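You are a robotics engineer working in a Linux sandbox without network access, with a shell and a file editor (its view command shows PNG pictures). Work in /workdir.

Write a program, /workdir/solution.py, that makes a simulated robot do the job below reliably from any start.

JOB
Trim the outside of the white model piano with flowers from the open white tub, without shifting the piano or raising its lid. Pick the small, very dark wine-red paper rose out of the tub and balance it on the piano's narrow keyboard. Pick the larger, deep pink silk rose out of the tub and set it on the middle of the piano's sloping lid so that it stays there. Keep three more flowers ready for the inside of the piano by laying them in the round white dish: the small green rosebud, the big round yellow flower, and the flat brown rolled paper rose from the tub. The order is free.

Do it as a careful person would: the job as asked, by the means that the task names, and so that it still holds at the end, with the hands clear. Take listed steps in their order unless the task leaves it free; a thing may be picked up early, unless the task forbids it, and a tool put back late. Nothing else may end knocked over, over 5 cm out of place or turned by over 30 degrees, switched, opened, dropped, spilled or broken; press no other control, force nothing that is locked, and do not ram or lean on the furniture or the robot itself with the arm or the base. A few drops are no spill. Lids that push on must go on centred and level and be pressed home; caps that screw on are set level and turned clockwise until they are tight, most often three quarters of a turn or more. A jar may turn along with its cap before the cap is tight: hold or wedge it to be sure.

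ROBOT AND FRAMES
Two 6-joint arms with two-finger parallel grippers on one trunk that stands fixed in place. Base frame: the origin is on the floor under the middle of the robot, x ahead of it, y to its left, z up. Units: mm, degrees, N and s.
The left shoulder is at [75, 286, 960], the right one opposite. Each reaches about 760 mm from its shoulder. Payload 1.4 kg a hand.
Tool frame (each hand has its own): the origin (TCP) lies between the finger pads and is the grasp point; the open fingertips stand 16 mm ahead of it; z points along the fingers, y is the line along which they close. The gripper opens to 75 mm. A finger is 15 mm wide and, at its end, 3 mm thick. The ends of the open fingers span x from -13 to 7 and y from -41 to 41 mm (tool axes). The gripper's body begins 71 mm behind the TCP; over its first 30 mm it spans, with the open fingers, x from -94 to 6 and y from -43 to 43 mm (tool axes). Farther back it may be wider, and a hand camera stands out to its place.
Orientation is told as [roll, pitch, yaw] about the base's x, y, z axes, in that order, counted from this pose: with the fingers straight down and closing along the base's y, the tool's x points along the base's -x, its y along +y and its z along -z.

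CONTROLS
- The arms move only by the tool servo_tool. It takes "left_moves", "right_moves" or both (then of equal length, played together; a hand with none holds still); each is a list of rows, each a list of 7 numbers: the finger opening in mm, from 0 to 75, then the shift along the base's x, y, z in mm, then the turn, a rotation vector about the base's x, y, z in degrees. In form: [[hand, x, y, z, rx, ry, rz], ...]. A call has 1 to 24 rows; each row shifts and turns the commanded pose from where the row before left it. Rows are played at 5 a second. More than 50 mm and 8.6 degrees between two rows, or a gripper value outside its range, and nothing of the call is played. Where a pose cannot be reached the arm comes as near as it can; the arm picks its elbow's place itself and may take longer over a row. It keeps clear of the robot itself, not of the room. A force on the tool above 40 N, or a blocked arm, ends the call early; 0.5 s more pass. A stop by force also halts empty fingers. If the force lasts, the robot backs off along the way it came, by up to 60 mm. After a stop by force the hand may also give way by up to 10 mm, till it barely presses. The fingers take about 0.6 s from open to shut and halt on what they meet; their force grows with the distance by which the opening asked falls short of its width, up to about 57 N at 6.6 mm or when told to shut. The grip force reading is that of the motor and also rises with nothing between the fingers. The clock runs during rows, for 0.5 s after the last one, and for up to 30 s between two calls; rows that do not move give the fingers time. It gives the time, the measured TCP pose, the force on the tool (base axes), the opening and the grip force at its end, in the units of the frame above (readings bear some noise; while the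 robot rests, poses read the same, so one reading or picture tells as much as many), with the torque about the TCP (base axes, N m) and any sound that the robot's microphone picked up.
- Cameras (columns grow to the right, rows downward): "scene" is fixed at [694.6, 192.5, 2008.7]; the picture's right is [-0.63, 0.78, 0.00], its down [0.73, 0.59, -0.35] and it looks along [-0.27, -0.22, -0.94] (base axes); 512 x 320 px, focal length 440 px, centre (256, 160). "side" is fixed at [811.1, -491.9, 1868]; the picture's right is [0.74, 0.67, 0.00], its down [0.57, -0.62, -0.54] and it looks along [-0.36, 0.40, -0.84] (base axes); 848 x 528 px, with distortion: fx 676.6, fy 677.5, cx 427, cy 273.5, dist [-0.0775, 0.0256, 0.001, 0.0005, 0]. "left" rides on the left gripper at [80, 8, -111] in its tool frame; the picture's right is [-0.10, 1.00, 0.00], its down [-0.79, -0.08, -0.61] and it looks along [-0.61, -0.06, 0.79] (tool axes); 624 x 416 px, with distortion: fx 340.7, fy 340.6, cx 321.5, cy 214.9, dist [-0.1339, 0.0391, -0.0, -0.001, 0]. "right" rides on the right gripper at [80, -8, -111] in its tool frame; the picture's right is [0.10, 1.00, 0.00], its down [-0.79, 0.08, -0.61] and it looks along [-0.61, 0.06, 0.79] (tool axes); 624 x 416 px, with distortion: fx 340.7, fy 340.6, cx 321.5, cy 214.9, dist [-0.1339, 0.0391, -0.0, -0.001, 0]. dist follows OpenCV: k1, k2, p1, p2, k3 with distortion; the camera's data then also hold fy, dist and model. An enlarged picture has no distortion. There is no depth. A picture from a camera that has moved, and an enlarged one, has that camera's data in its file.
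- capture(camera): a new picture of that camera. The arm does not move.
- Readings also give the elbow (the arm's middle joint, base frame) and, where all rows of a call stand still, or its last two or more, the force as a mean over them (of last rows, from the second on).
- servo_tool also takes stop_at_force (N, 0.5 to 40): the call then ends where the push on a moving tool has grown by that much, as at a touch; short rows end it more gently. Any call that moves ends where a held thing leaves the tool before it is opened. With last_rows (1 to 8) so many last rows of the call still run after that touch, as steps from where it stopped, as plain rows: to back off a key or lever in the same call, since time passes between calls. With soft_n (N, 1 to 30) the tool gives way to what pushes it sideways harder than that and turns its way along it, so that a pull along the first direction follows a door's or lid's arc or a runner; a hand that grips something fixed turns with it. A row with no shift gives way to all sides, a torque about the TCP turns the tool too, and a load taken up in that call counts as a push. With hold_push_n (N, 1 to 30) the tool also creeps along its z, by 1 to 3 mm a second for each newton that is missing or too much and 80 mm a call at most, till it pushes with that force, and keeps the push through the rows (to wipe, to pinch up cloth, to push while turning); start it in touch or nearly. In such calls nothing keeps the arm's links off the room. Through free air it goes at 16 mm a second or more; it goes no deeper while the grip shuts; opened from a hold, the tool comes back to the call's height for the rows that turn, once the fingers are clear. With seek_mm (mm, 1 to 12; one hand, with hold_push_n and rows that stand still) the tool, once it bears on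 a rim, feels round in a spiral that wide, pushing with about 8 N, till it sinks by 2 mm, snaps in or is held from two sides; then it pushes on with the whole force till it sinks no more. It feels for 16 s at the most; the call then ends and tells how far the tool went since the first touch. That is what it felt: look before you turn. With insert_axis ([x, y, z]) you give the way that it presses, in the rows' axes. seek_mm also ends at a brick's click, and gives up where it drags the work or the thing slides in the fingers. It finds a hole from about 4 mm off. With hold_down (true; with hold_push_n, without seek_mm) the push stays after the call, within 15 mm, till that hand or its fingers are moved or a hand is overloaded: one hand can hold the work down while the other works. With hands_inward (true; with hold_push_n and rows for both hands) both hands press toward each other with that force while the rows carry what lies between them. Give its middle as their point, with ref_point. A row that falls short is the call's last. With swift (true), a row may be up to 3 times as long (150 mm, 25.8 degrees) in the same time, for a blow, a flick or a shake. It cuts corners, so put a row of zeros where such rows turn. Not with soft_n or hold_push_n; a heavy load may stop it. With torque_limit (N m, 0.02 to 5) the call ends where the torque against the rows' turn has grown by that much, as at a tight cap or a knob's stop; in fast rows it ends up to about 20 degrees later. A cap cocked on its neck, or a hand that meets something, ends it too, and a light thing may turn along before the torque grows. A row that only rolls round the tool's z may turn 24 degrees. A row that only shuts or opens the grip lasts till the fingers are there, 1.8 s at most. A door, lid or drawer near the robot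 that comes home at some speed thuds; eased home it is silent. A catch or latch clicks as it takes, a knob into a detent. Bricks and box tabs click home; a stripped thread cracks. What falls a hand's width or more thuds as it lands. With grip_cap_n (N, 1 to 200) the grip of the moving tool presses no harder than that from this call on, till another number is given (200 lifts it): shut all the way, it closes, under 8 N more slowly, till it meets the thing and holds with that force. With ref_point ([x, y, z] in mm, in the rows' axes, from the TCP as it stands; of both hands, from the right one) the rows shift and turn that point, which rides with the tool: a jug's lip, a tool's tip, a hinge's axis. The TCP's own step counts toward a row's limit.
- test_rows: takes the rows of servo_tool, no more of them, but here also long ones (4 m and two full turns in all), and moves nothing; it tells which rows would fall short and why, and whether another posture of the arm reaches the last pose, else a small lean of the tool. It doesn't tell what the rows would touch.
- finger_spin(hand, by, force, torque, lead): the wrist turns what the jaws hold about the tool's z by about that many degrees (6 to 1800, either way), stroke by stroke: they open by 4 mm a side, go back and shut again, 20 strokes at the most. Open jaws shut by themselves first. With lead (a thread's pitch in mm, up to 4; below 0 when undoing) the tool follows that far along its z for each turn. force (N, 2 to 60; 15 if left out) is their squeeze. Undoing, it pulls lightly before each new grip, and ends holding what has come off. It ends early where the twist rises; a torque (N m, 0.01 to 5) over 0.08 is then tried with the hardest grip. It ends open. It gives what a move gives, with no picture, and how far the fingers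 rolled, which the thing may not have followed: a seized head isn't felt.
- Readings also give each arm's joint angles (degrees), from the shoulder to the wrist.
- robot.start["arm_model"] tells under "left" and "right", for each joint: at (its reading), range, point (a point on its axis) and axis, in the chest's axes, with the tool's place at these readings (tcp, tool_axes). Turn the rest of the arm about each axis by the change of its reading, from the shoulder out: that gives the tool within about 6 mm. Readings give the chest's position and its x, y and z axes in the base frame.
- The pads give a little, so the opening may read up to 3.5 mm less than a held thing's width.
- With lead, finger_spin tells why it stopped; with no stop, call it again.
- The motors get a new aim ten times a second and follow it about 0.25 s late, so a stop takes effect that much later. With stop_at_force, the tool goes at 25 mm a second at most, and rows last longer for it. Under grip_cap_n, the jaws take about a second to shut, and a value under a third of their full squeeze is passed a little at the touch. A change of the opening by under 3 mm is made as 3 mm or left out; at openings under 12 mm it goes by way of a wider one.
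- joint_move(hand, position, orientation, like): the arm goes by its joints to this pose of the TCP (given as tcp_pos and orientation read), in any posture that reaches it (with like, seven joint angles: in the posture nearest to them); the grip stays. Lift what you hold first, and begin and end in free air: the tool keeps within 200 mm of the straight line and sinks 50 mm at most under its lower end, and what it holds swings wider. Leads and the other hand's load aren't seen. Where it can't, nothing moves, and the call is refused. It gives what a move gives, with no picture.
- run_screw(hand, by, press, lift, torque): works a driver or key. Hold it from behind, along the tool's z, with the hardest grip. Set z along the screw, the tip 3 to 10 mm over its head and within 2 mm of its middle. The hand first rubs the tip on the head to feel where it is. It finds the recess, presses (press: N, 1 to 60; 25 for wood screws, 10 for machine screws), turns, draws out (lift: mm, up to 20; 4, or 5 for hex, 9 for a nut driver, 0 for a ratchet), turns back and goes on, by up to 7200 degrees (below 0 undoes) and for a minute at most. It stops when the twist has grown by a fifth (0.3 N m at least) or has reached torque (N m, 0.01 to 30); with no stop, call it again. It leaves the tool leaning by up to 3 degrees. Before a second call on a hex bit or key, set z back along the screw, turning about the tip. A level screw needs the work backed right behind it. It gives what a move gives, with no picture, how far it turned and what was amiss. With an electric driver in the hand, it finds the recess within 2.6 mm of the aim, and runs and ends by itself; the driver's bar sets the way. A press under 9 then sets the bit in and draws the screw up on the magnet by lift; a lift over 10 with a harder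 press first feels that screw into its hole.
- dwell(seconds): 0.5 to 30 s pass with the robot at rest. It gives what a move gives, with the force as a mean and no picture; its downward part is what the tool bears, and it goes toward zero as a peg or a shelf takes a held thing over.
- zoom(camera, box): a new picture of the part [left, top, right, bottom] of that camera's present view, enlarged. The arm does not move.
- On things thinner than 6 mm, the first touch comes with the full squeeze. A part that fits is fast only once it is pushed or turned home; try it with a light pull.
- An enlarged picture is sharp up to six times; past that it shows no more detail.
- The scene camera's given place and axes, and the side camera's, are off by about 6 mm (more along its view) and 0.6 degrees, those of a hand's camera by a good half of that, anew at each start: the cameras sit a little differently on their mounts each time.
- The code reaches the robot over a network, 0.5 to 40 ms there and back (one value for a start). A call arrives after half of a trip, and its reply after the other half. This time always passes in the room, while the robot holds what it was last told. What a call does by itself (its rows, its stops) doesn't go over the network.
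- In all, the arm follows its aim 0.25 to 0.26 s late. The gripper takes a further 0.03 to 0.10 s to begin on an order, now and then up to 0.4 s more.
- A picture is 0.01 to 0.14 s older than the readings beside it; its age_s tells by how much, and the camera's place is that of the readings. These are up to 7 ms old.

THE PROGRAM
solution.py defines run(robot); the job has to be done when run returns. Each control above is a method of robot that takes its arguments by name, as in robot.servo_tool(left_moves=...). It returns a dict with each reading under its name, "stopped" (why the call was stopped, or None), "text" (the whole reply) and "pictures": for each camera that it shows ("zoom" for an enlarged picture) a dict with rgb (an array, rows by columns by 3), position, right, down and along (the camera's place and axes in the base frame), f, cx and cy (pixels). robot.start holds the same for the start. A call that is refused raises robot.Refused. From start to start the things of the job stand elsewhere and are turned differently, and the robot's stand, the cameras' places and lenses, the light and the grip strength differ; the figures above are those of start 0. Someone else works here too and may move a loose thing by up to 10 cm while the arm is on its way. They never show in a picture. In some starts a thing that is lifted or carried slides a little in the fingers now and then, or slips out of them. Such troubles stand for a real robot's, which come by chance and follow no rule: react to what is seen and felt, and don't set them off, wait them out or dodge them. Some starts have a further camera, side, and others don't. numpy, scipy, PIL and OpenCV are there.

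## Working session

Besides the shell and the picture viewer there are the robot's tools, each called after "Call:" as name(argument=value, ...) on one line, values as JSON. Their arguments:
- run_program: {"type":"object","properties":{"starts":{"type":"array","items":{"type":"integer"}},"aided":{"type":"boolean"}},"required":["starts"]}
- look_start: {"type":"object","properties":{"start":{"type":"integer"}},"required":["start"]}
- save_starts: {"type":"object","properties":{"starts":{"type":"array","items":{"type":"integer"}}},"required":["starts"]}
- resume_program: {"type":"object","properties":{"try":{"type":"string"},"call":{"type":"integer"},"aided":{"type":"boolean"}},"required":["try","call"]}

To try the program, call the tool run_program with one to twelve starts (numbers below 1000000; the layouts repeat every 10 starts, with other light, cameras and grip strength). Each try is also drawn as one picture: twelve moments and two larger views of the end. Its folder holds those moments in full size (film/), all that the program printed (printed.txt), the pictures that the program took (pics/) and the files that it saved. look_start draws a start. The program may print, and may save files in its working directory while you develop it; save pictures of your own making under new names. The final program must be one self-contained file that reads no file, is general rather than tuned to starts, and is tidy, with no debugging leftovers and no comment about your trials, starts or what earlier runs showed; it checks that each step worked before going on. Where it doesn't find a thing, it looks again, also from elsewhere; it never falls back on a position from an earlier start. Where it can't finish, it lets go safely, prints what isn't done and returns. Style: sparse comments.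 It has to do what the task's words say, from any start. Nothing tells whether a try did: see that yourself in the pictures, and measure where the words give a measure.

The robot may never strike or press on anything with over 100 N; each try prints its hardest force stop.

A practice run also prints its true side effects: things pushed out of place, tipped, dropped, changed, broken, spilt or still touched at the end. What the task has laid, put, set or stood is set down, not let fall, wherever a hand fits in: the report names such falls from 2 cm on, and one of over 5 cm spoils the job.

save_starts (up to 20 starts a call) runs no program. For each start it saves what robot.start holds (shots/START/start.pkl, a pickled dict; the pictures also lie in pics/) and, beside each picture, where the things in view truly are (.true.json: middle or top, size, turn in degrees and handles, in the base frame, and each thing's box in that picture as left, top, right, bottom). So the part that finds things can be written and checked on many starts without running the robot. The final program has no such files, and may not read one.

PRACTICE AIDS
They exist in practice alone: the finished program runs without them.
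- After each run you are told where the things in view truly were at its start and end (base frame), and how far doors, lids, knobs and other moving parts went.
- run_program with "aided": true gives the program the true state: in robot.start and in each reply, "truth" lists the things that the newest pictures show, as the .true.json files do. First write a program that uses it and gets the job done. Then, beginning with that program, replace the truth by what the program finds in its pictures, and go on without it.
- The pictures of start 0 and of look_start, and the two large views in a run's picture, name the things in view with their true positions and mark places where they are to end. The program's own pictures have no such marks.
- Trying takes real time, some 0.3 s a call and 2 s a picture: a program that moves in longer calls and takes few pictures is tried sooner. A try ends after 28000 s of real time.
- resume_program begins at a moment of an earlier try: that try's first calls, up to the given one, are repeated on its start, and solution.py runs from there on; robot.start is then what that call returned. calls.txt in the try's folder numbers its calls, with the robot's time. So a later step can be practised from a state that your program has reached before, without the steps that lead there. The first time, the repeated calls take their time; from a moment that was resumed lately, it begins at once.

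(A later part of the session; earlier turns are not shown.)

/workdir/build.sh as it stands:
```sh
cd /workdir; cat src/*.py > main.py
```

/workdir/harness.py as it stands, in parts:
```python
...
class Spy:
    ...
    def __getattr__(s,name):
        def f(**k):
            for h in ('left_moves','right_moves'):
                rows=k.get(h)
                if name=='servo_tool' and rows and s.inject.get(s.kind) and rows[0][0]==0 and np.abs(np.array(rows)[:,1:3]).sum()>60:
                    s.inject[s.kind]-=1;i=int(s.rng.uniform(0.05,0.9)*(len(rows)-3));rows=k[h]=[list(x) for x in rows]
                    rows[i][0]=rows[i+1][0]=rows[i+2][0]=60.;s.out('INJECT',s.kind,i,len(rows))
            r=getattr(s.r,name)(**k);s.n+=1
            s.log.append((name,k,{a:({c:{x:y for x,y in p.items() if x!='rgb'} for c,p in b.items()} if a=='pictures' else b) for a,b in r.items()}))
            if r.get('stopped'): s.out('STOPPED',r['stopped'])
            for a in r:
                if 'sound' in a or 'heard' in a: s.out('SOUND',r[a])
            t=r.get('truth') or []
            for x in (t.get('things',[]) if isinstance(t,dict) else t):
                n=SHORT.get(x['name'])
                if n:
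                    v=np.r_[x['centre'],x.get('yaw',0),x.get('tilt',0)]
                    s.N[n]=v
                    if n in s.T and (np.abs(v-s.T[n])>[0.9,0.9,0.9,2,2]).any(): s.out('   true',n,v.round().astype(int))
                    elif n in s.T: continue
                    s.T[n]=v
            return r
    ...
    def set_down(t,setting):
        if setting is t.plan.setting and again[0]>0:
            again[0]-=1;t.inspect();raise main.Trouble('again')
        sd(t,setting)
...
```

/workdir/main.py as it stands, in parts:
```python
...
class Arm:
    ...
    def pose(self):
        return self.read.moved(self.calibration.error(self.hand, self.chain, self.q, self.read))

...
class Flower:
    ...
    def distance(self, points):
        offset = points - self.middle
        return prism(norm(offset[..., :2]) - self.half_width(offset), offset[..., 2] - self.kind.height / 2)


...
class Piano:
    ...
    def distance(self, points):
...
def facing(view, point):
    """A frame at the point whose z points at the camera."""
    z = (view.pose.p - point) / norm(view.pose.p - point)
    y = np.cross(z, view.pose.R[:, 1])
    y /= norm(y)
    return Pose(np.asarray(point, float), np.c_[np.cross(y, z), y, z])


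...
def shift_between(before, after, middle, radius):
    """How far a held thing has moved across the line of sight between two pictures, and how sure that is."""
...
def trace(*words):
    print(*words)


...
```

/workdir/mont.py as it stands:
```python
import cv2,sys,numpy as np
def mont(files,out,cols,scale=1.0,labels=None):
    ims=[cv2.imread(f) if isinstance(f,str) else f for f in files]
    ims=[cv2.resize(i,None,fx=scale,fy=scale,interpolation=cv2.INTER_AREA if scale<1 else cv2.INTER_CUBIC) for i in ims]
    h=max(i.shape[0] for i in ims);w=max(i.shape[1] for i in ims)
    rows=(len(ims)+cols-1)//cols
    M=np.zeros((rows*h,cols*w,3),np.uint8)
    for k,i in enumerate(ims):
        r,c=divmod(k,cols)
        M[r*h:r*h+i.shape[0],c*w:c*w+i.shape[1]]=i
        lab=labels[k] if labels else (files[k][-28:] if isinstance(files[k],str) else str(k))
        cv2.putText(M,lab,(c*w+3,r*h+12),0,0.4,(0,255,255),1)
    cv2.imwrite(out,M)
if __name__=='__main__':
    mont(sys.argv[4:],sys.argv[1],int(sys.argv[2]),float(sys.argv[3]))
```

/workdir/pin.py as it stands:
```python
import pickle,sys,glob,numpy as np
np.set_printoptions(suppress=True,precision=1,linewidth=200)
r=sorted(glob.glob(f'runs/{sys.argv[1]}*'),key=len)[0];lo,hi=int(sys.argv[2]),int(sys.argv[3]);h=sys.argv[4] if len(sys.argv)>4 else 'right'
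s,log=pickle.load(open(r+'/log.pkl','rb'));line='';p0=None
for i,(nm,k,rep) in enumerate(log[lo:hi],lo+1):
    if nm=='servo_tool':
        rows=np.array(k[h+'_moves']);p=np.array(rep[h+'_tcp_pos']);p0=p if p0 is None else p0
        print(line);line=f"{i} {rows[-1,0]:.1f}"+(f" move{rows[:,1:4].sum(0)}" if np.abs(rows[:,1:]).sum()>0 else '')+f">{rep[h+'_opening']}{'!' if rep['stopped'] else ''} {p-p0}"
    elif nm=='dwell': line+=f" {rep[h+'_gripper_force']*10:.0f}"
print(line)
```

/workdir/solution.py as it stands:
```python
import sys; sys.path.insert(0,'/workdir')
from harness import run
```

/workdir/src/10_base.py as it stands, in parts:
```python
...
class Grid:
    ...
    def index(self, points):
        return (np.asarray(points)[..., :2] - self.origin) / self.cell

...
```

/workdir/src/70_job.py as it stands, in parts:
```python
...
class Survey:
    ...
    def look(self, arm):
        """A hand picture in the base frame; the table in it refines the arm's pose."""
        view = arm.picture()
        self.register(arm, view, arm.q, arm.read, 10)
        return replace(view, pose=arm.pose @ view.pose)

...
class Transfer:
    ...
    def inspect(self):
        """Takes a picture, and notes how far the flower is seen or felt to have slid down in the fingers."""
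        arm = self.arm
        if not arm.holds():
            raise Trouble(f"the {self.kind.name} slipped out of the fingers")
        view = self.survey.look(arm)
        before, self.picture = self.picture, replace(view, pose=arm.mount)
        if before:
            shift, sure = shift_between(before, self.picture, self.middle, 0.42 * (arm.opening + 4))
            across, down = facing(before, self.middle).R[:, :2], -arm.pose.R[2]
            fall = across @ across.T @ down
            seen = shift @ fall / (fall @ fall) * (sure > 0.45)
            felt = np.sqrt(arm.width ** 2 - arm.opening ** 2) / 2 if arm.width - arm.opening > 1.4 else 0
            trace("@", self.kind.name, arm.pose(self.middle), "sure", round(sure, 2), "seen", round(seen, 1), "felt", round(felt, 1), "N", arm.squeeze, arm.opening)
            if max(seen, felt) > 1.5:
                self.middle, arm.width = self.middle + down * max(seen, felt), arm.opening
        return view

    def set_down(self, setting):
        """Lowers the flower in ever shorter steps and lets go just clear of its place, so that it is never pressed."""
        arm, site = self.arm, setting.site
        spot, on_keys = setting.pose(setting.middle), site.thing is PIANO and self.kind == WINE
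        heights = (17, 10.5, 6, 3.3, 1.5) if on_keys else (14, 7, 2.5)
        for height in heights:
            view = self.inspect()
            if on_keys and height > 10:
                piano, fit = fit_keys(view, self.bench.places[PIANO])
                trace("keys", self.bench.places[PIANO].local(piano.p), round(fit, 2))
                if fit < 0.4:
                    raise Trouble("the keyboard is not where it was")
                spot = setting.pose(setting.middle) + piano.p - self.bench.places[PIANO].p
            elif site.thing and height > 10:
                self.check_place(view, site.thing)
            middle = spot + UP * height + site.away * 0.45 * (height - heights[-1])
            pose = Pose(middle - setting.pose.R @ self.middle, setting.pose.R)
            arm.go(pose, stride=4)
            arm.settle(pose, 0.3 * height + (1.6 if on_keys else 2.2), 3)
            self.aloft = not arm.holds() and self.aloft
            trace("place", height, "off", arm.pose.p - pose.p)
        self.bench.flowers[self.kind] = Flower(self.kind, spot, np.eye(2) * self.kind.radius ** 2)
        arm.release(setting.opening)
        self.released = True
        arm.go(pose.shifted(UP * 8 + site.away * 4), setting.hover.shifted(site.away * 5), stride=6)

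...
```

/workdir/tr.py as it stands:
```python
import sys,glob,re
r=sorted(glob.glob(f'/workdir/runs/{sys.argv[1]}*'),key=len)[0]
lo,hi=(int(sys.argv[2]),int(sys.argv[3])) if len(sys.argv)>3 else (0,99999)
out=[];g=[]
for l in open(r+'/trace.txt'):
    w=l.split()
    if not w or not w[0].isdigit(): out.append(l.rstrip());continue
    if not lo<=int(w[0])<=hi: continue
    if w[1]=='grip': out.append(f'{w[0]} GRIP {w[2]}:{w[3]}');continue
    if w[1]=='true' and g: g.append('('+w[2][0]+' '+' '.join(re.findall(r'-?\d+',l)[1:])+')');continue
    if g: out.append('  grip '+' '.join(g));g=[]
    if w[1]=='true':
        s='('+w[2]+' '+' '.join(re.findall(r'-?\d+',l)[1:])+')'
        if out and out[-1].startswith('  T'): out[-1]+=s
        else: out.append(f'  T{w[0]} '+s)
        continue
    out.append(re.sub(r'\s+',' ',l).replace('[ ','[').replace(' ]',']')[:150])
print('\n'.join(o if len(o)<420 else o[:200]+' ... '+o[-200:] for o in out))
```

```bash
cd /workdir && python tr.py 146_start123 850 900 | cut -c1-200; grep -n -B6 -A3 "seen 13.2" runs/146_start225/trace.txt | cut -c1-150; grep -n -A32 "^def shift_between" src/55_sight.py; grep -n -A12 "^def facing" src/55_sight.py; cat sv2.py
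```

```text
850 @ wine true-est [8.3 7. -3.7] tilt 7 sure 0.21 seen -0.0 felt 0 N 0.3 25.5 
  T851 (wine 482 43 870 -112 7)
852 @ wine true-est [11.2 3.2 -3.8] tilt 7 sure 0.76 seen 0.0 felt 0 N 0.6 25.5 
852 keys [0.1 0.1 -0.6] 0.91 
  T853 (wine 483 47 833 -124 18)
858 place 17 off [1.1 -0.3 -0.4] 
874 PRINT the wine-red paper rose slipped out of the fingers; looking again 
884 PRINT all five flowers are in place 
884 real 1070 cpu 94 
117-498   @ wine true-est [-3.1  2.7 -0.7] tilt 0 sure 0.79 seen 0.0 felt 0 N 0.7 26.7
118-499    true wine [585 -19 789 -89   1]
119-499 place 14 off [-0.4  0.4  0.2]
120-500   @ wine true-est [-4.2  3.4 -0.8] tilt 1 sure 0.25 seen -0.0 felt 0 N 1.3 26.7
121-501    true wine [585 -19 782 -89   1]
122-501 place 7 off [-0.6  0.5  0.5]
123:502   @ wine true-est [-4.   3.2 -1.1] tilt 1 sure 0.45 seen 13.2 felt 0 N 0.4 26.7
124-503    true wine [585 -19 789 -89   0]
125-503 place 2.5 off [-0.  -0.4 -0.1]
126-504    true wine [585 -19 775 -89   0]
129:def shift_between(before, after, middle, radius):
130-    """How far a held thing has moved across the line of sight between two pictures, and how sure that is."""
131-    frame = facing(before, middle)
132-    grid = Grid.over([-radius - 14] * 2, [radius + 14] * 2, 0.4)
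133-    old, new = (replace(view, pose=frame.inverse() @ view.pose).top_view(grid, 0)[0] for view in (before, after))
134-    old, new = (brightness(image, 1.0) - brightness(image, 6.0) for image in (old, new))
135-    core = np.s_[35:-35, 35:-35]
136-    score = cv2.matchTemplate(new, old[core], cv2.TM_CCOEFF_NORMED, mask=np.uint8(norm(grid.points()) < radius)[core])
137-    peak = np.unravel_index(score.argmax(), score.shape)
138-    return frame.R @ lifted((np.array(peak) - 35) * grid.cell, 0.0), score[peak]
139-
140-
80:def facing(view, point):
81-    """A frame at the point whose z points at the camera."""
82-    z = (view.pose.p - point) / norm(view.pose.p - point)
83-    y = np.cross(z, view.pose.R[:, 1])
84-    y /= norm(y)
85-    return Pose(np.asarray(point, float), np.c_[np.cross(y, z), y, z])
86-
87-
88-def find_blob(view, kind, near, reach, taken=()):
89-    """Points that cover a flower's silhouette, on the plane through near that faces the camera."""
90-    frame = facing(view, near)
91-    extent = reach + 2.2 * kind.radius
92-    grid = Grid.over([-extent, -extent], [extent, extent], 0.6 if reach < 50 else 1.0)
import sys,glob
from mont import mont
def files(r):
    calls=[int(l.split()[0]) for l in open(r+'/calls.txt') if l.split()[-1] in('zoom','capture')]
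    fs=sorted((f for f in glob.glob(r+'/pics/*.png') if not f.split('/')[-1].startswith('000')),key=lambda f:int(f.split('/')[-1].split('_')[0]))
    return dict(zip(calls[::-1],fs[::-1]))
if __name__=='__main__':
    r=glob.glob(f'/workdir/runs/{sys.argv[1]}')[0];F=files(r);ns=[min(F,key=lambda c:abs(c-int(n)+.1)) for n in sys.argv[2:]]
    mont([F[n] for n in ns],'/workdir/v/a.png',3 if len(ns)>4 else 2,.62 if len(ns)>4 else .8,labels=[str(n) for n in ns])
```

```bash
cd /workdir && python sv2.py 146_start225 496 498 500 502 && python pin.py 146_start123 846 876
```

```text
 2 4 3
851 26.3 move[-116.4  110.9   -1.7]>25.5 [0. 0. 0.]
853 26.3 move[  1.2   0.5 -28.1]>25.4 [  1.    1.8 -21.5] 1 0 0 0 1 0 1 1 1 0 1 0 0 0 1 1 0 1 0 1
874 40.0>39.8 [  2.1   1.  -23.5]
875 40.0 move[-265.9 -502.1  139.6]>39.8 [-265.7 -498.2  112. ]
876 40.0 move[1.4 1.1 1.7]>39.8 [-265.3 -498.6  112. ]
```

View /workdir/v/a.png

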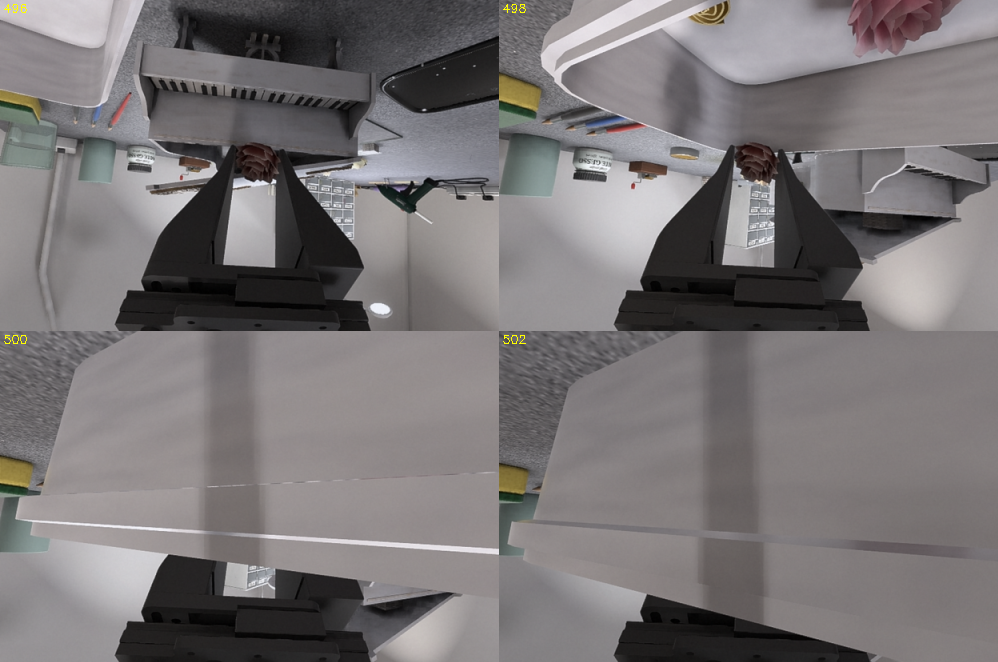

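```bash
cd /workdir && for r in runs/088_* runs/089_* runs/090_* runs/109_* runs/119_*; do t=$(grep -v "all five" $r/printed.txt | cut -c1-95 | tr '\n' '|'); [ -n "$t" ] && echo "${r#runs/}: ${t:0:400}"; done; python - <<'E'
import glob,re
for r in sorted(glob.glob('/workdir/runs/109_*')):
    out=[]
    for l in open(r+'/trace.txt'):
        w=l.split()
        if len(w)>2 and w[1]=='PLAN': out.append('| '+w[2][:4])
        if len(w)>2 and w[1]=='grip': out.append(f'{w[2]}:{w[3]}')
        if len(w)>2 and w[1]=='@' and 'sure' in l:
            if out[-1]!=w[-1] and not out[-1].startswith(w[-1]): out.append(w[-1])
    print(r[-3:],' '.join(out)[:300])
E
```

```text
088_start101: the pink silk rose is no longer where it was; looking again|
088_start102: the left arm was stopped in row 7 (left hand): the held thing left the tool; the commanded pose|
088_start104: the left arm was stopped in row 4 (left hand): the held thing left the tool; the commanded pose|
088_start105: the rolled paper rose is no longer where it was; looking again|the right arm was stopped in row 13 (right hand): the held thing left the tool; the commanded p|the right arm was stopped in row 5 (right hand): the held thing left the tool; the commanded po|
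089_start102: the left arm was stopped in row 16 (left hand): the held thing left the tool; the commanded pos|
089_start104: the right arm was stopped in row 11 (right hand): the held thing left the tool; the commanded p|
089_start209: the right arm was stopped in row 10 (right hand): the held thing left the tool; the commanded p|
090_start110: the yellow flower is no longer where it was; looking again|
090_start111: the pink silk rose is no longer where it was; looking again|
090_start112: the right arm was stopped in row 9 (right hand): the held thing left the tool; the commanded po|
090_start113: the right arm was stopped in row 3 (right hand): the held thing left the tool; the commanded po|
090_start117: the right arm was stopped in row 9 (right hand): the held thing left the tool; the commanded po|
090_start118: the wine-red paper rose is no longer where it was; looking again|the wine-red paper rose is no longer where it was; looking again|the wine-red paper rose is no longer where it was; looking again|the wine-red paper rose is no longer where it was; looking again|the wine-red paper rose is no longer where it was; looking again|the wine-red paper rose is no longer where it was; looking again|the wine-r
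090_start119: the rolled paper rose is no longer where it was; looking again|
109_start220: the wine-red paper rose is no longer where it was; looking again|
109_start221: the left arm was stopped in row 5 (left hand): the held thing left the tool; the commanded pose|
109_start223: the pink silk rose was missed; looking again|
109_start227: the pink silk rose is no longer where it was; looking again|
109_start228: the wine-red paper rose is no longer where it was; looking again|the wine-red paper rose was missed; looking again|the wine-red paper rose was missed; looking again|the wine-red paper rose was missed; looking again|the wine-red paper rose was missed; looking again|the wine-red paper rose was missed; looking again|the wine-red paper rose was missed; looking again|the wine-red paper rose was missed;
119_start120: the rolled paper rose was missed; looking again|the wine-red paper rose is no longer where it was; looking again|
119_start123: the left arm was stopped in row 8 (left hand): the held thing left the tool; the commanded pose|the right arm was stopped in row 7 (right hand): the held thing left the tool; the commanded po|
119_start125: the right arm was stopped in row 7 (right hand): the held thing left the tool; the commanded po|
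119_start127: the right arm was stopped in row 16 (right hand): the held thing left the tool; the commanded p|
119_start128: the pink silk rose is no longer where it was; looking again|
220 | pink 34.2:2.3 | roll 23.0:6.7 | gree 18.8:4.1 | yell 33.7:2.2 | wine | wine 19.9:2.6 21.4:2.5
221 | pink 33.9:3.8 | pink 21.4:3.4 21.3:3.8 21.1 | roll 22.1:5.7 | gree 22.9:1.3 20.2:3.6 20.1 20.2 | yell 29.8:3.4 28.1 | wine 24.3:1.5
223 | pink 22.1:0.1 20.8:0.1 19.8:0.1 19.5:0.1 17.5:0.0 | pink 33.3:3.2 | roll 23.1:4.7 22.8 | gree 19.8:3.4 | yell 32.7:3.0 | wine 26.1:1.1 25.7:1.0 24.4:2.0
225 | pink 37.4:2.9 | roll 23.4:5.0 | gree 24.8:1.9 | yell 36.1:2.2 32.9 | wine 25.5:0.6 21.8:3.1 19.5
227 | pink | pink 30.4:3.2 | roll 23.2:5.6 | gree 23.2:1.2 20.2:3.4 | yell 27.6:5.9 | wine 24.4:1.4 19.6:3.7 21.6:3.1
228 | pink 38.0:2.3 | roll 22.9:6.2 | gree 21.5:3.9 | yell 29.9:3.8 | wine | wine 20.9:0.3 20.6:0.1 19.7:0.3 18.6:0.6 18.0:1.0 | wine 20.0:0.4 18.8:0.8 18.8:0.8 19.1:0.7 17.7:1.0 | wine 20.6:0.4 20.3:0.5 20.0:0.3 18.8:0.5 18.0:0.9 | wine 20.9:0.1 18.6:1.0 18.3:0.5 18.0:1.0 18.3:0.8 | wine 20.9:0.0 18.6:
```

```bash
cd /workdir && python - <<'E'
p='src/70_job.py';s=open(p).read()
old=s[s.index('        view = self.survey.look(arm)\n        before, self.picture'):s.index('    def set_down(self, setting):')]
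new='''        view, down, seen, sure = self.survey.look(arm), -arm.pose.R[2], 0, 0
        if self.bench.distance(np.linspace(view.pose.p, arm.pose(self.middle), 40)).min() > 3:
            before, self.picture = self.picture, replace(view, pose=arm.mount)
            if before:
                shift, sure = shift_between(before, self.picture, self.middle, 0.42 * (arm.opening + 4))
                across = facing(before, self.middle).R[:, :2]
                fall = across @ across.T @ down
                seen = shift @ fall / (fall @ fall) * (sure > 0.45)
        felt = np.sqrt(arm.width ** 2 - arm.opening ** 2) / 2 if arm.width - arm.opening > 1.4 else 0
        trace("@", self.kind.name, arm.pose(self.middle), "sure", round(sure, 2), "seen", round(seen, 1), "felt", round(felt, 1), "N", arm.squeeze, arm.opening)
        if max(seen, felt) > 1.5:
            self.middle, arm.width = self.middle + down * max(seen, felt), arm.opening
        return view

'''
s=s.replace(old,new);open(p,'w').write(s)
p='harness.py';s=open(p).read()
s=s.replace("rows[0][0]==0 and","(rows[0][0]==0 or s.kind=='wine-red' and rows[0][0]<34) and")
open(p,'w').write(s)
E
sh build.sh; echo "{'order':['WINE'],'wine-red':1}" > inject.txt
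```

```text
(no output)
```

Call:
run_program(starts=[240,241,242,245,246,247,249], aided=true)

```text
start 240: the program ran to its end; ended at 316 s after 268 calls; force stops 0; side effects: none; picture: runs/147_start240/film.png
truly, at the start (base frame, mm): wine-red paper rose middle [584.0, -74.0, 775.0], turned -90.0 degrees; piano keyboard top [483.0, 47.0, 821.0], turned -60.0 degrees; pink silk rose middle [510.0, -100.0, 778.0], turned -90.0 degrees; piano lid top top [592.0, 135.0, 873.0], turned -60.0 degrees; green rosebud middle [377.0, 18.0, 773.0], turned -36.0 degrees; trinket dish middle [329.0, -153.0, 772.0], turned -173.0 degrees; yellow ranunculus middle [309.0, 85.0, 775.0], turned -179.0 degrees; rolled paper rose middle [584.0, -127.0, 771.0], turned -90.0 degrees; tall support block middle [520.0, 68.0, 853.0], turned -60.0 degrees; black tub lid middle [380.0, 260.0, 762.0], turned -90.0 degrees; flower tub middle [530.0, -100.0, 789.0], turned -90.0 degrees; piano lid middle [564.0, 113.0, 873.0], turned to 11.9 degrees (shut 12.0, open 96.0); model piano middle [570.0, 100.0, 808.0], turned -60.0 degrees; tall support block middle [625.0, 129.0, 853.0], turned -60.0 degrees
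truly, at the end (base frame, mm): wine-red paper rose middle [479.0, 48.0, 834.0], turned -130.0 degrees; piano keyboard top [483.0, 47.0, 821.0], turned -60.0 degrees; pink silk rose middle [510.0, -100.0, 778.0], turned -90.0 degrees; piano lid top top [592.0, 135.0, 873.0], turned -60.0 degrees; green rosebud middle [377.0, 18.0, 773.0], turned -36.0 degrees; trinket dish middle [329.0, -153.0, 772.0], turned -173.0 degrees; yellow ranunculus middle [309.0, 85.0, 775.0], turned -179.0 degrees; rolled paper rose middle [584.0, -127.0, 771.0], turned -90.0 degrees; wooden plaque middle [350.0, 600.0, 766.0], turned -90.0 degrees; black tub lid middle [380.0, 260.0, 762.0], turned -90.0 degrees; wooden craft stick middle [350.0, 700.0, 761.0], turned -90.0 degrees; sanding block middle [350.0, 800.0, 776.0], turned -90.0 degrees
truly, parts that move: piano lid turns from 12 (shut) to 96 (open) degrees: 11.9 at the start, 11.9 to 11.9 on the way, 11.9 at the end
the wine-red paper rose slipped out of the fingers; looking again
all five flowers are in place

start 241: the program ran to its end; ended at 332 s after 280 calls; force stops 0; side effects: none; picture: runs/147_start241/film.png
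truly, at the start (base frame, mm): wine-red paper rose middle [534.0, -74.0, 775.0], turned -90.0 degrees; piano keyboard top [433.0, 47.0, 821.0], turned -60.0 degrees; pink silk rose middle [460.0, -100.0, 778.0], turned -90.0 degrees; piano lid top top [542.0, 135.0, 873.0], turned -60.0 degrees; green rosebud middle [316.0, -2.0, 773.0], turned 45.0 degrees; trinket dish middle [280.0, -111.0, 772.0], turned -118.0 degrees; yellow ranunculus middle [304.0, 116.0, 775.0], turned 32.0 degrees; rolled paper rose middle [534.0, -127.0, 771.0], turned -90.0 degrees; tall support block middle [470.0, 68.0, 853.0], turned -60.0 degrees; piano lid middle [514.0, 113.0, 873.0], turned to 11.9 degrees (shut 12.0, open 96.0); model piano middle [520.0, 100.0, 808.0], turned -60.0 degrees; black tub lid middle [330.0, 260.0, 762.0], turned -90.0 degrees; flower tub middle [480.0, -100.0, 789.0], turned -90.0 degrees; tall support block middle [575.0, 129.0, 853.0], turned -60.0 degrees; glass mixing mat middle [563.0, 318.0, 762.0], turned -90.0 degrees
truly, at the end (base frame, mm): wine-red paper rose middle [416.0, 70.0, 834.0], turned -159.0 degrees; piano keyboard top [433.0, 47.0, 821.0], turned -60.0 degrees; pink silk rose middle [461.0, -100.0, 778.0], turned -90.0 degrees; piano lid top top [542.0, 135.0, 873.0], turned -60.0 degrees; green rosebud middle [316.0, -2.0, 773.0], turned 45.0 degrees; trinket dish middle [280.0, -111.0, 772.0], turned -118.0 degrees; yellow ranunculus middle [304.0, 116.0, 775.0], turned 32.0 degrees; rolled paper rose middle [535.0, -127.0, 771.0], turned -90.0 degrees; wooden plaque middle [300.0, 600.0, 766.0], turned -90.0 degrees; black tub lid middle [330.0, 260.0, 762.0], turned -90.0 degrees; wooden craft stick middle [300.0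, 700.0, 761.0], turned -90.0 degrees; low spacer block middle [563.0, 451.0, 768.0], turned -97.0 degrees; sanding block middle [300.0, 800.0, 776.0], turned -90.0 degrees; glass mixing mat middle [563.0, 318.0, 762.0], turned -90.0 degrees
truly, parts that move: piano lid turns from 12 (shut) to 96 (open) degrees: 11.9 at the start, 11.9 to 11.9 on the way, 11.9 at the end
the wine-red paper rose slipped out of the fingers; looking again
all five flowers are in place

start 242: the program ran to its end; ended at 539 s after 421 calls; force stops 0; side effects: none; picture: runs/147_start242/film.png
truly, at the start (base frame, mm): wine-red paper rose middle [584.0, -74.0, 775.0], turned -90.0 degrees; piano keyboard top [483.0, 47.0, 821.0], turned -60.0 degrees; pink silk rose middle [510.0, -100.0, 778.0], turned -90.0 degrees; piano lid top top [592.0, 135.0, 873.0], turned -60.0 degrees; green rosebud middle [385.0, -13.0, 773.0], turned 98.0 degrees; trinket dish middle [334.0, -121.0, 772.0], turned -123.0 degrees; yellow ranunculus middle [355.0, 51.0, 775.0], turned 101.0 degrees; rolled paper rose middle [584.0, -127.0, 771.0], turned -90.0 degrees; black tub lid middle [380.0, 260.0, 762.0], turned -90.0 degrees; tall support block middle [520.0, 68.0, 853.0], turned -60.0 degrees; piano lid middle [564.0, 113.0, 873.0], turned to 11.9 degrees (shut 12.0, open 96.0); flower tub middle [530.0, -100.0, 789.0], turned -90.0 degrees; model piano middle [570.0, 100.0, 808.0], turned -60.0 degrees; tall support block middle [625.0, 129.0, 853.0], turned -60.0 degrees; glass mixing mat middle [613.0, 318.0, 762.0], turned -90.0 degrees
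truly, at the end (base frame, mm): wine-red paper rose middle [478.0, 47.0, 831.0], turned 99.0 degrees; piano keyboard top [483.0, 47.0, 821.0], turned -60.0 degrees; pink silk rose middle [510.0, -100.0, 778.0], turned -90.0 degrees; piano lid top top [592.0, 135.0, 873.0], turned -60.0 degrees; green rosebud middle [385.0, -13.0, 773.0], turned 98.0 degrees; trinket dish middle [334.0, -121.0, 772.0], turned -123.0 degrees; yellow ranunculus middle [355.0, 51.0, 775.0], turned 101.0 degrees; rolled paper rose middle [584.0, -127.0, 771.0], turned -90.0 degrees; wooden plaque middle [350.0, 600.0, 766.0], turned -90.0 degrees; black tub lid middle [380.0, 260.0, 762.0], turned -90.0 degrees; wooden craft stick middle [350.0, 700.0, 761.0], turned -90.0 degrees; sanding block middle [350.0, 800.0, 776.0], turned -90.0 degrees; low spacer block middle [613.0, 451.0, 768.0], turned -97.0 degrees
truly, parts that move: piano lid turns from 12 (shut) to 96 (open) degrees: 11.9 at the start, 11.9 to 11.9 on the way, 11.9 at the end
the wine-red paper rose slipped out of the fingers; looking again
all five flowers are in place

start 245: the program ran to its end; ended at 503 s after 412 calls; force stops 0; side effects: none; picture: runs/147_start245/film.png
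truly, at the start (base frame, mm): wine-red paper rose middle [584.0, -24.0, 775.0], turned -90.0 degrees; piano keyboard top [483.0, 97.0, 821.0], turned -60.0 degrees; pink silk rose middle [510.0, -50.0, 778.0], turned -90.0 degrees; piano lid top top [592.0, 185.0, 873.0], turned -60.0 degrees; green rosebud middle [383.0, 61.0, 773.0], turned 60.0 degrees; trinket dish middle [324.0, -99.0, 772.0], turned -73.0 degrees; yellow ranunculus middle [299.0, 61.0, 775.0], turned -12.0 degrees; rolled paper rose middle [584.0, -77.0, 771.0], turned -90.0 degrees; tall support block middle [520.0, 118.0, 853.0], turned -60.0 degrees; piano lid middle [564.0, 163.0, 873.0], turned to 11.9 degrees (shut 12.0, open 96.0); black tub lid middle [380.0, 310.0, 762.0], turned -90.0 degrees; model piano middle [570.0, 150.0, 808.0], turned -60.0 degrees; flower tub middle [530.0, -50.0, 789.0], turned -90.0 degrees; tall support block middle [625.0, 179.0, 853.0], turned -60.0 degrees
truly, at the end (base frame, mm): wine-red paper rose middle [482.0, 95.0, 832.0], turned 39.0 degrees; piano keyboard top [483.0, 97.0, 821.0], turned -60.0 degrees; pink silk rose middle [510.0, -50.0, 778.0], turned -90.0 degrees; piano lid top top [592.0, 185.0, 873.0], turned -60.0 degrees; green rosebud middle [383.0, 61.0, 773.0], turned 60.0 degrees; trinket dish middle [324.0, -99.0, 772.0], turned -73.0 degrees; yellow ranunculus middle [299.0, 61.0, 775.0], turned -12.0 degrees; rolled paper rose middle [584.0, -77.0, 771.0], turned -90.0 degrees; black tub lid middle [380.0, 310.0, 762.0], turned -90.0 degrees; wooden plaque middle [350.0, 650.0, 766.0], turned -90.0 degrees; wooden craft stick middle [350.0, 750.0, 761.0], turned -90.0 degrees; low spacer block middle [613.0, 501.0,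 768.0], turned -97.0 degrees
truly, parts that move: piano lid turns from 12 (shut) to 96 (open) degrees: 11.9 at the start, 11.9 to 11.9 on the way, 11.9 at the end
the wine-red paper rose slipped out of the fingers; looking again
all five flowers are in place

start 246: the program ran to its end; ended at 476 s after 414 calls; force stops 0; side effects: none; picture: runs/147_start246/film.png
truly, at the start (base frame, mm): wine-red paper rose middle [584.0, -74.0, 775.0], turned -90.0 degrees; piano keyboard top [483.0, 47.0, 821.0], turned -60.0 degrees; pink silk rose middle [510.0, -100.0, 778.0], turned -90.0 degrees; piano lid top top [592.0, 135.0, 873.0], turned -60.0 degrees; green rosebud middle [364.0, 4.0, 773.0], turned -172.0 degrees; trinket dish middle [317.0, -99.0, 772.0], turned 79.0 degrees; yellow ranunculus middle [325.0, 89.0, 775.0], turned -108.0 degrees; rolled paper rose middle [584.0, -127.0, 771.0], turned -90.0 degrees; tall support block middle [520.0, 68.0, 853.0], turned -60.0 degrees; black tub lid middle [380.0, 260.0, 762.0], turned -90.0 degrees; piano lid middle [564.0, 113.0, 873.0], turned to 11.9 degrees (shut 12.0, open 96.0); model piano middle [570.0, 100.0, 808.0], turned -60.0 degrees; flower tub middle [530.0, -100.0, 789.0], turned -90.0 degrees; tall support block middle [625.0, 129.0, 853.0], turned -60.0 degrees; glass mixing mat middle [613.0, 318.0, 762.0], turned -90.0 degrees
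truly, at the end (base frame, mm): wine-red paper rose middle [481.0, 44.0, 834.0], turned 1.0 degrees; piano keyboard top [483.0, 47.0, 821.0], turned -60.0 degrees; pink silk rose middle [510.0, -100.0, 778.0], turned -90.0 degrees; piano lid top top [592.0, 135.0, 873.0], turned -60.0 degrees; green rosebud middle [364.0, 4.0, 773.0], turned -172.0 degrees; trinket dish middle [317.0, -99.0, 772.0], turned 79.0 degrees; yellow ranunculus middle [325.0, 89.0, 775.0], turned -108.0 degrees; rolled paper rose middle [584.0, -127.0, 771.0], turned -90.0 degrees; wooden plaque middle [350.0, 600.0, 766.0], turned -90.0 degrees; black tub lid middle [380.0, 260.0, 762.0], turned -90.0 degrees; wooden craft stick middle [350.0, 700.0, 761.0], turned -90.0 degrees; sanding block middle [350.0, 800.0, 776.0], turned -90.0 degrees; low spacer block middle [613.0, 451.0, 768.0], turned -97.0 degrees
truly, parts that move: piano lid turns from 12 (shut) to 96 (open) degrees: 11.9 at the start, 11.9 to 11.9 on the way, 11.9 at the end
the wine-red paper rose slipped out of the fingers; looking again
the wine-red paper rose was missed; looking again
all five flowers are in place

start 247: the program ran to its end; ended at 522 s after 415 calls; force stops 0; side effects: none; picture: runs/147_start247/film.png
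truly, at the start (base frame, mm): wine-red paper rose middle [584.0, -24.0, 775.0], turned -90.0 degrees; piano keyboard top [483.0, 97.0, 821.0], turned -60.0 degrees; pink silk rose middle [510.0, -50.0, 778.0], turned -90.0 degrees; piano lid top top [592.0, 185.0, 873.0], turned -60.0 degrees; green rosebud middle [394.0, 92.0, 773.0], turned -12.0 degrees; trinket dish middle [337.0, -88.0, 772.0], turned 72.0 degrees; yellow ranunculus middle [334.0, 27.0, 775.0], turned -157.0 degrees; rolled paper rose middle [584.0, -77.0, 771.0], turned -90.0 degrees; tall support block middle [520.0, 118.0, 853.0], turned -60.0 degrees; piano lid middle [564.0, 163.0, 873.0], turned to 11.9 degrees (shut 12.0, open 96.0); black tub lid middle [380.0, 310.0, 762.0], turned -90.0 degrees; model piano middle [570.0, 150.0, 808.0], turned -60.0 degrees; flower tub middle [530.0, -50.0, 789.0], turned -90.0 degrees; tall support block middle [625.0, 179.0, 853.0], turned -60.0 degrees
truly, at the end (base frame, mm): wine-red paper rose middle [479.0, 93.0, 832.0], turned 89.0 degrees; piano keyboard top [483.0, 97.0, 821.0], turned -60.0 degrees; pink silk rose middle [509.0, -49.0, 778.0], turned -90.0 degrees; piano lid top top [592.0, 185.0, 873.0], turned -60.0 degrees; green rosebud middle [394.0, 92.0, 773.0], turned -12.0 degrees; trinket dish middle [337.0, -88.0, 772.0], turned 72.0 degrees; yellow ranunculus middle [334.0, 27.0, 775.0], turned -157.0 degrees; rolled paper rose middle [583.0, -76.0, 771.0], turned -90.0 degrees; black tub lid middle [380.0, 310.0, 762.0], turned -90.0 degrees; wooden plaque middle [350.0, 650.0, 766.0], turned -90.0 degrees; wooden craft stick middle [350.0, 750.0, 761.0], turned -90.0 degrees
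truly, parts that move: piano lid turns from 12 (shut) to 96 (open) degrees: 11.9 at the start, 11.9 to 11.9 on the way, 11.9 at the end
the wine-red paper rose slipped out of the fingers; looking again
all five flowers are in place

start 249: the program ran to its end; ended at 336 s after 289 calls; force stops 0; side effects: none; picture: runs/147_start249/film.png
truly, at the start (base frame, mm): wine-red paper rose middle [584.0, -124.0, 775.0], turned -90.0 degrees; piano keyboard top [483.0, -3.0, 821.0], turned -60.0 degrees; pink silk rose middle [510.0, -150.0, 778.0], turned -90.0 degrees; piano lid top top [592.0, 85.0, 873.0], turned -60.0 degrees; green rosebud middle [392.0, -55.0, 773.0], turned -53.0 degrees; trinket dish middle [319.0, -156.0, 772.0], turned -170.0 degrees; yellow ranunculus middle [306.0, 37.0, 775.0], turned 39.0 degrees; rolled paper rose middle [584.0, -177.0, 771.0], turned -90.0 degrees; tall support block middle [520.0, 18.0, 853.0], turned -60.0 degrees; black tub lid middle [380.0, 210.0, 762.0], turned -90.0 degrees; piano lid middle [564.0, 63.0, 873.0], turned to 11.9 degrees (shut 12.0, open 96.0); flower tub middle [530.0, -150.0, 789.0], turned -90.0 degrees; model piano middle [570.0, 50.0, 808.0], turned -60.0 degrees; tall support block middle [625.0, 79.0, 853.0], turned -60.0 degrees
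truly, at the end (base frame, mm): wine-red paper rose middle [479.0, -6.0, 832.0], turned -126.0 degrees; piano keyboard top [483.0, -3.0, 821.0], turned -60.0 degrees; pink silk rose middle [510.0, -150.0, 778.0], turned -90.0 degrees; piano lid top top [592.0, 85.0, 873.0], turned -60.0 degrees; green rosebud middle [387.0, -52.0, 773.0], turned -43.0 degrees; trinket dish middle [319.0, -156.0, 772.0], turned -170.0 degrees; yellow ranunculus middle [306.0, 37.0, 775.0], turned 39.0 degrees; rolled paper rose middle [584.0, -177.0, 771.0], turned -90.0 degrees; wooden plaque middle [350.0, 550.0, 766.0], turned -90.0 degrees; wooden craft stick middle [350.0, 650.0, 761.0], turned -90.0 degrees; black tub lid middle [380.0, 210.0, 762.0], turned -90.0 degrees; sanding block middle [350.0, 750.0, 776.0], turned -90.0 degrees; low spacer block middle [613.0, 401.0, 768.0], turned -97.0 degrees
truly, parts that move: piano lid turns from 12 (shut) to 96 (open) degrees: 11.9 at the start, 11.9 to 11.9 on the way, 11.9 at the end
the wine-red paper rose slipped out of the fingers; looking again
all five flowers are in place
```

```bash
cd /workdir && python ps.py 147_
```

```text
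147_240  wine(45, 0) 42 27.1 28.3 26.4 t2 dz 1.1 0.1 the wine-red paper rose slipped out of the fingers 
   wine(45, 6) 48 30.5 31.4 29.5 t0 dz 1.2 0.7 1.1 2.1 2.9 2.8 2.1 end 479 48 834 -130 9
147_241  wine(45, 0) 42 27.2 28.3 26.3 t0 dz 1.4 0.0 the wine-red paper rose slipped out of the fingers 
   wine(40, 0) 46 31.3 32.6 30.6 t0 dz 1.4 2.9 1.9 2.6 2.6 2.8 2.5 end 416 70 834 -159 8
147_242  wine(45, 0) 42 27.0 28.2 26.4 t0 dz -1.9 -2.5 the wine-red paper rose slipped out of the fingers 
   wine(15, 0) 40 27.4 25.5 26.5 27.7 25.8 t161 dz -3.5 -3.9 -4.1 -4.1 -3.6 
   wine(45, 0) 41 29.6 27.5 28.7 29.8 27.9 t156 dz -5.1 -5.9 -6.0 -5.8 -5.6 -5.8 -5.5 end 478 47 831 99 137
147_245  wine(45, 0) 44 26.2 27.3 28.3 26.2 t0 dz -0.8 -2.0 the wine-red paper rose slipped out of the fingers 
   wine(5, 12) 46 28.3 29.7 30.8 28.7 t156 dz -3.6 -3.6 -3.9 -3.8 -2.9 
   wine(45, 0) 42 31.8 32.9 30.8 t155 dz -3.5 -3.8 -3.2 -3.7 -3.0 -3.6 -3.7 end 482 95 832 39 149
147_246  wine(45, 0) 41 26.0 27.2 28.4 26.4 t0 dz -1.4 -1.8 the wine-red paper rose slipped out of the fingers 
   wine(45, 0) 41 12.6 CAP0.0:40.1 the wine-red paper rose was missed; looking again 
   wine(40, 0) 42 23.2 21.2 22.4 23.6 21.6 t96 dz 1.6 -0.1 -0.4 -0.8 -0.9 -0.4 0.4 end 481 44 834 1 81
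147_247  wine(45, 0) 44 26.2 27.2 28.2 26.4 t1 dz 0.5 -0.7 the wine-red paper rose slipped out of the fingers 
   wine(15, 6) 36 30.4 28.6 29.8 30.8 28.7 t156 dz -2.0 -1.7 -1.8 -2.2 -1.5 
   wine(45, 0) 42 26.4 27.4 25.5 t156 dz -2.5 -2.3 -2.3 -2.6 -2.4 -2.8 -1.8 end 479 93 832 89 133
147_249  wine(45, 0) 44 26.2 27.3 28.3 26.2 t0 dz 0.2 -1.5 the wine-red paper rose slipped out of the fingers 
   wine(45, 0) 43 32.9 30.8 31.8 30.1 t156 dz -1.5 -2.1 -2.5 -2.1 -1.6 -2.0 -2.3 end 479 -6 832 -125 155
```

```bash
cd /workdir; ls; ls src; wc -l src/*.py; cat build.sh; cat final.py; cat inject.txt
```

```text
__pycache__
an.py
an2.py
build.sh
cal9.pkl
calfit.py
dat.py
devlib.py
ends.py
ex1.py
ex10.py
ex11.py
ex12.py
ex13.py
ex14.py
ex15.py
ex16.py
ex17.py
ex18.py
ex19.py
ex2.py
ex20.py
ex21.py
ex22.py
ex23.py
ex24.py
ex25.py
ex26.py
ex27.py
ex28.py
ex29.py
ex3.py
ex30.py
ex31.py
ex32.py
ex33.py
ex34.py
ex4.py
ex5.py
ex6.py
ex7.py
ex8.py
ex9.pkl
ex9.py
ex9s.py
final.py
fr.py
fr2.py
fr3.pkl
fr3.py
grips.py
harness.py
inject.txt
kin.py
m4.pkl
main.py
meas.py
mkset.py
mont.py
off.py
ortho.py
phase.pkl
phase.py
pics
pin.py
pollv.py
ps.py
reg.py
rel.py
revive.py
rp.py
runs
set.pkl
shots
slips.py
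slips2.py
sol_v1.py
sol_v2.py
sol_v3.py
solution.py
src
src_bak1
src_bak2
src_bak3
src_bak4
src_bak5
start0
stub.py
summ.py
sv.py
sv2.py
t1.py
t10.py
t11.py
t12.py
t13.py
t14.py
t15.py
t16.py
t17.py
t18.py
t2.py
t20.py
t3.py
t4.py
t5.py
t6.py
t7.py
t8.py
t9.py
tr.py
v
variants.txt
w.pkl
zs.py
10_base.py
20_chain.py
30_calib.py
40_arm.py
50_bench.py
55_sight.py
60_plan.py
70_job.py
  192 src/10_base.py
   42 src/20_chain.py
  171 src/30_calib.py
  190 src/40_arm.py
  163 src/50_bench.py
  140 src/55_sight.py
  188 src/60_plan.py
  411 src/70_job.py
 1497 total
cd /workdir; cat src/*.py > main.py
import re,ast
s=open('main.py').read()
s=s.replace('''def trace(*words):
    print(*words)


''','')
s='\n'.join(l for l in s.split('\n') if not l.strip().startswith('trace('))
s=s.rstrip('\n')+'\n'
assert 'trace' not in s
ast.parse(s)
open('solution.py','w').write(s)
print(len(s.split('\n')),'lines; longest',max(map(len,s.split('\n'))))
{'order':['WINE'],'wine-red':1}
```

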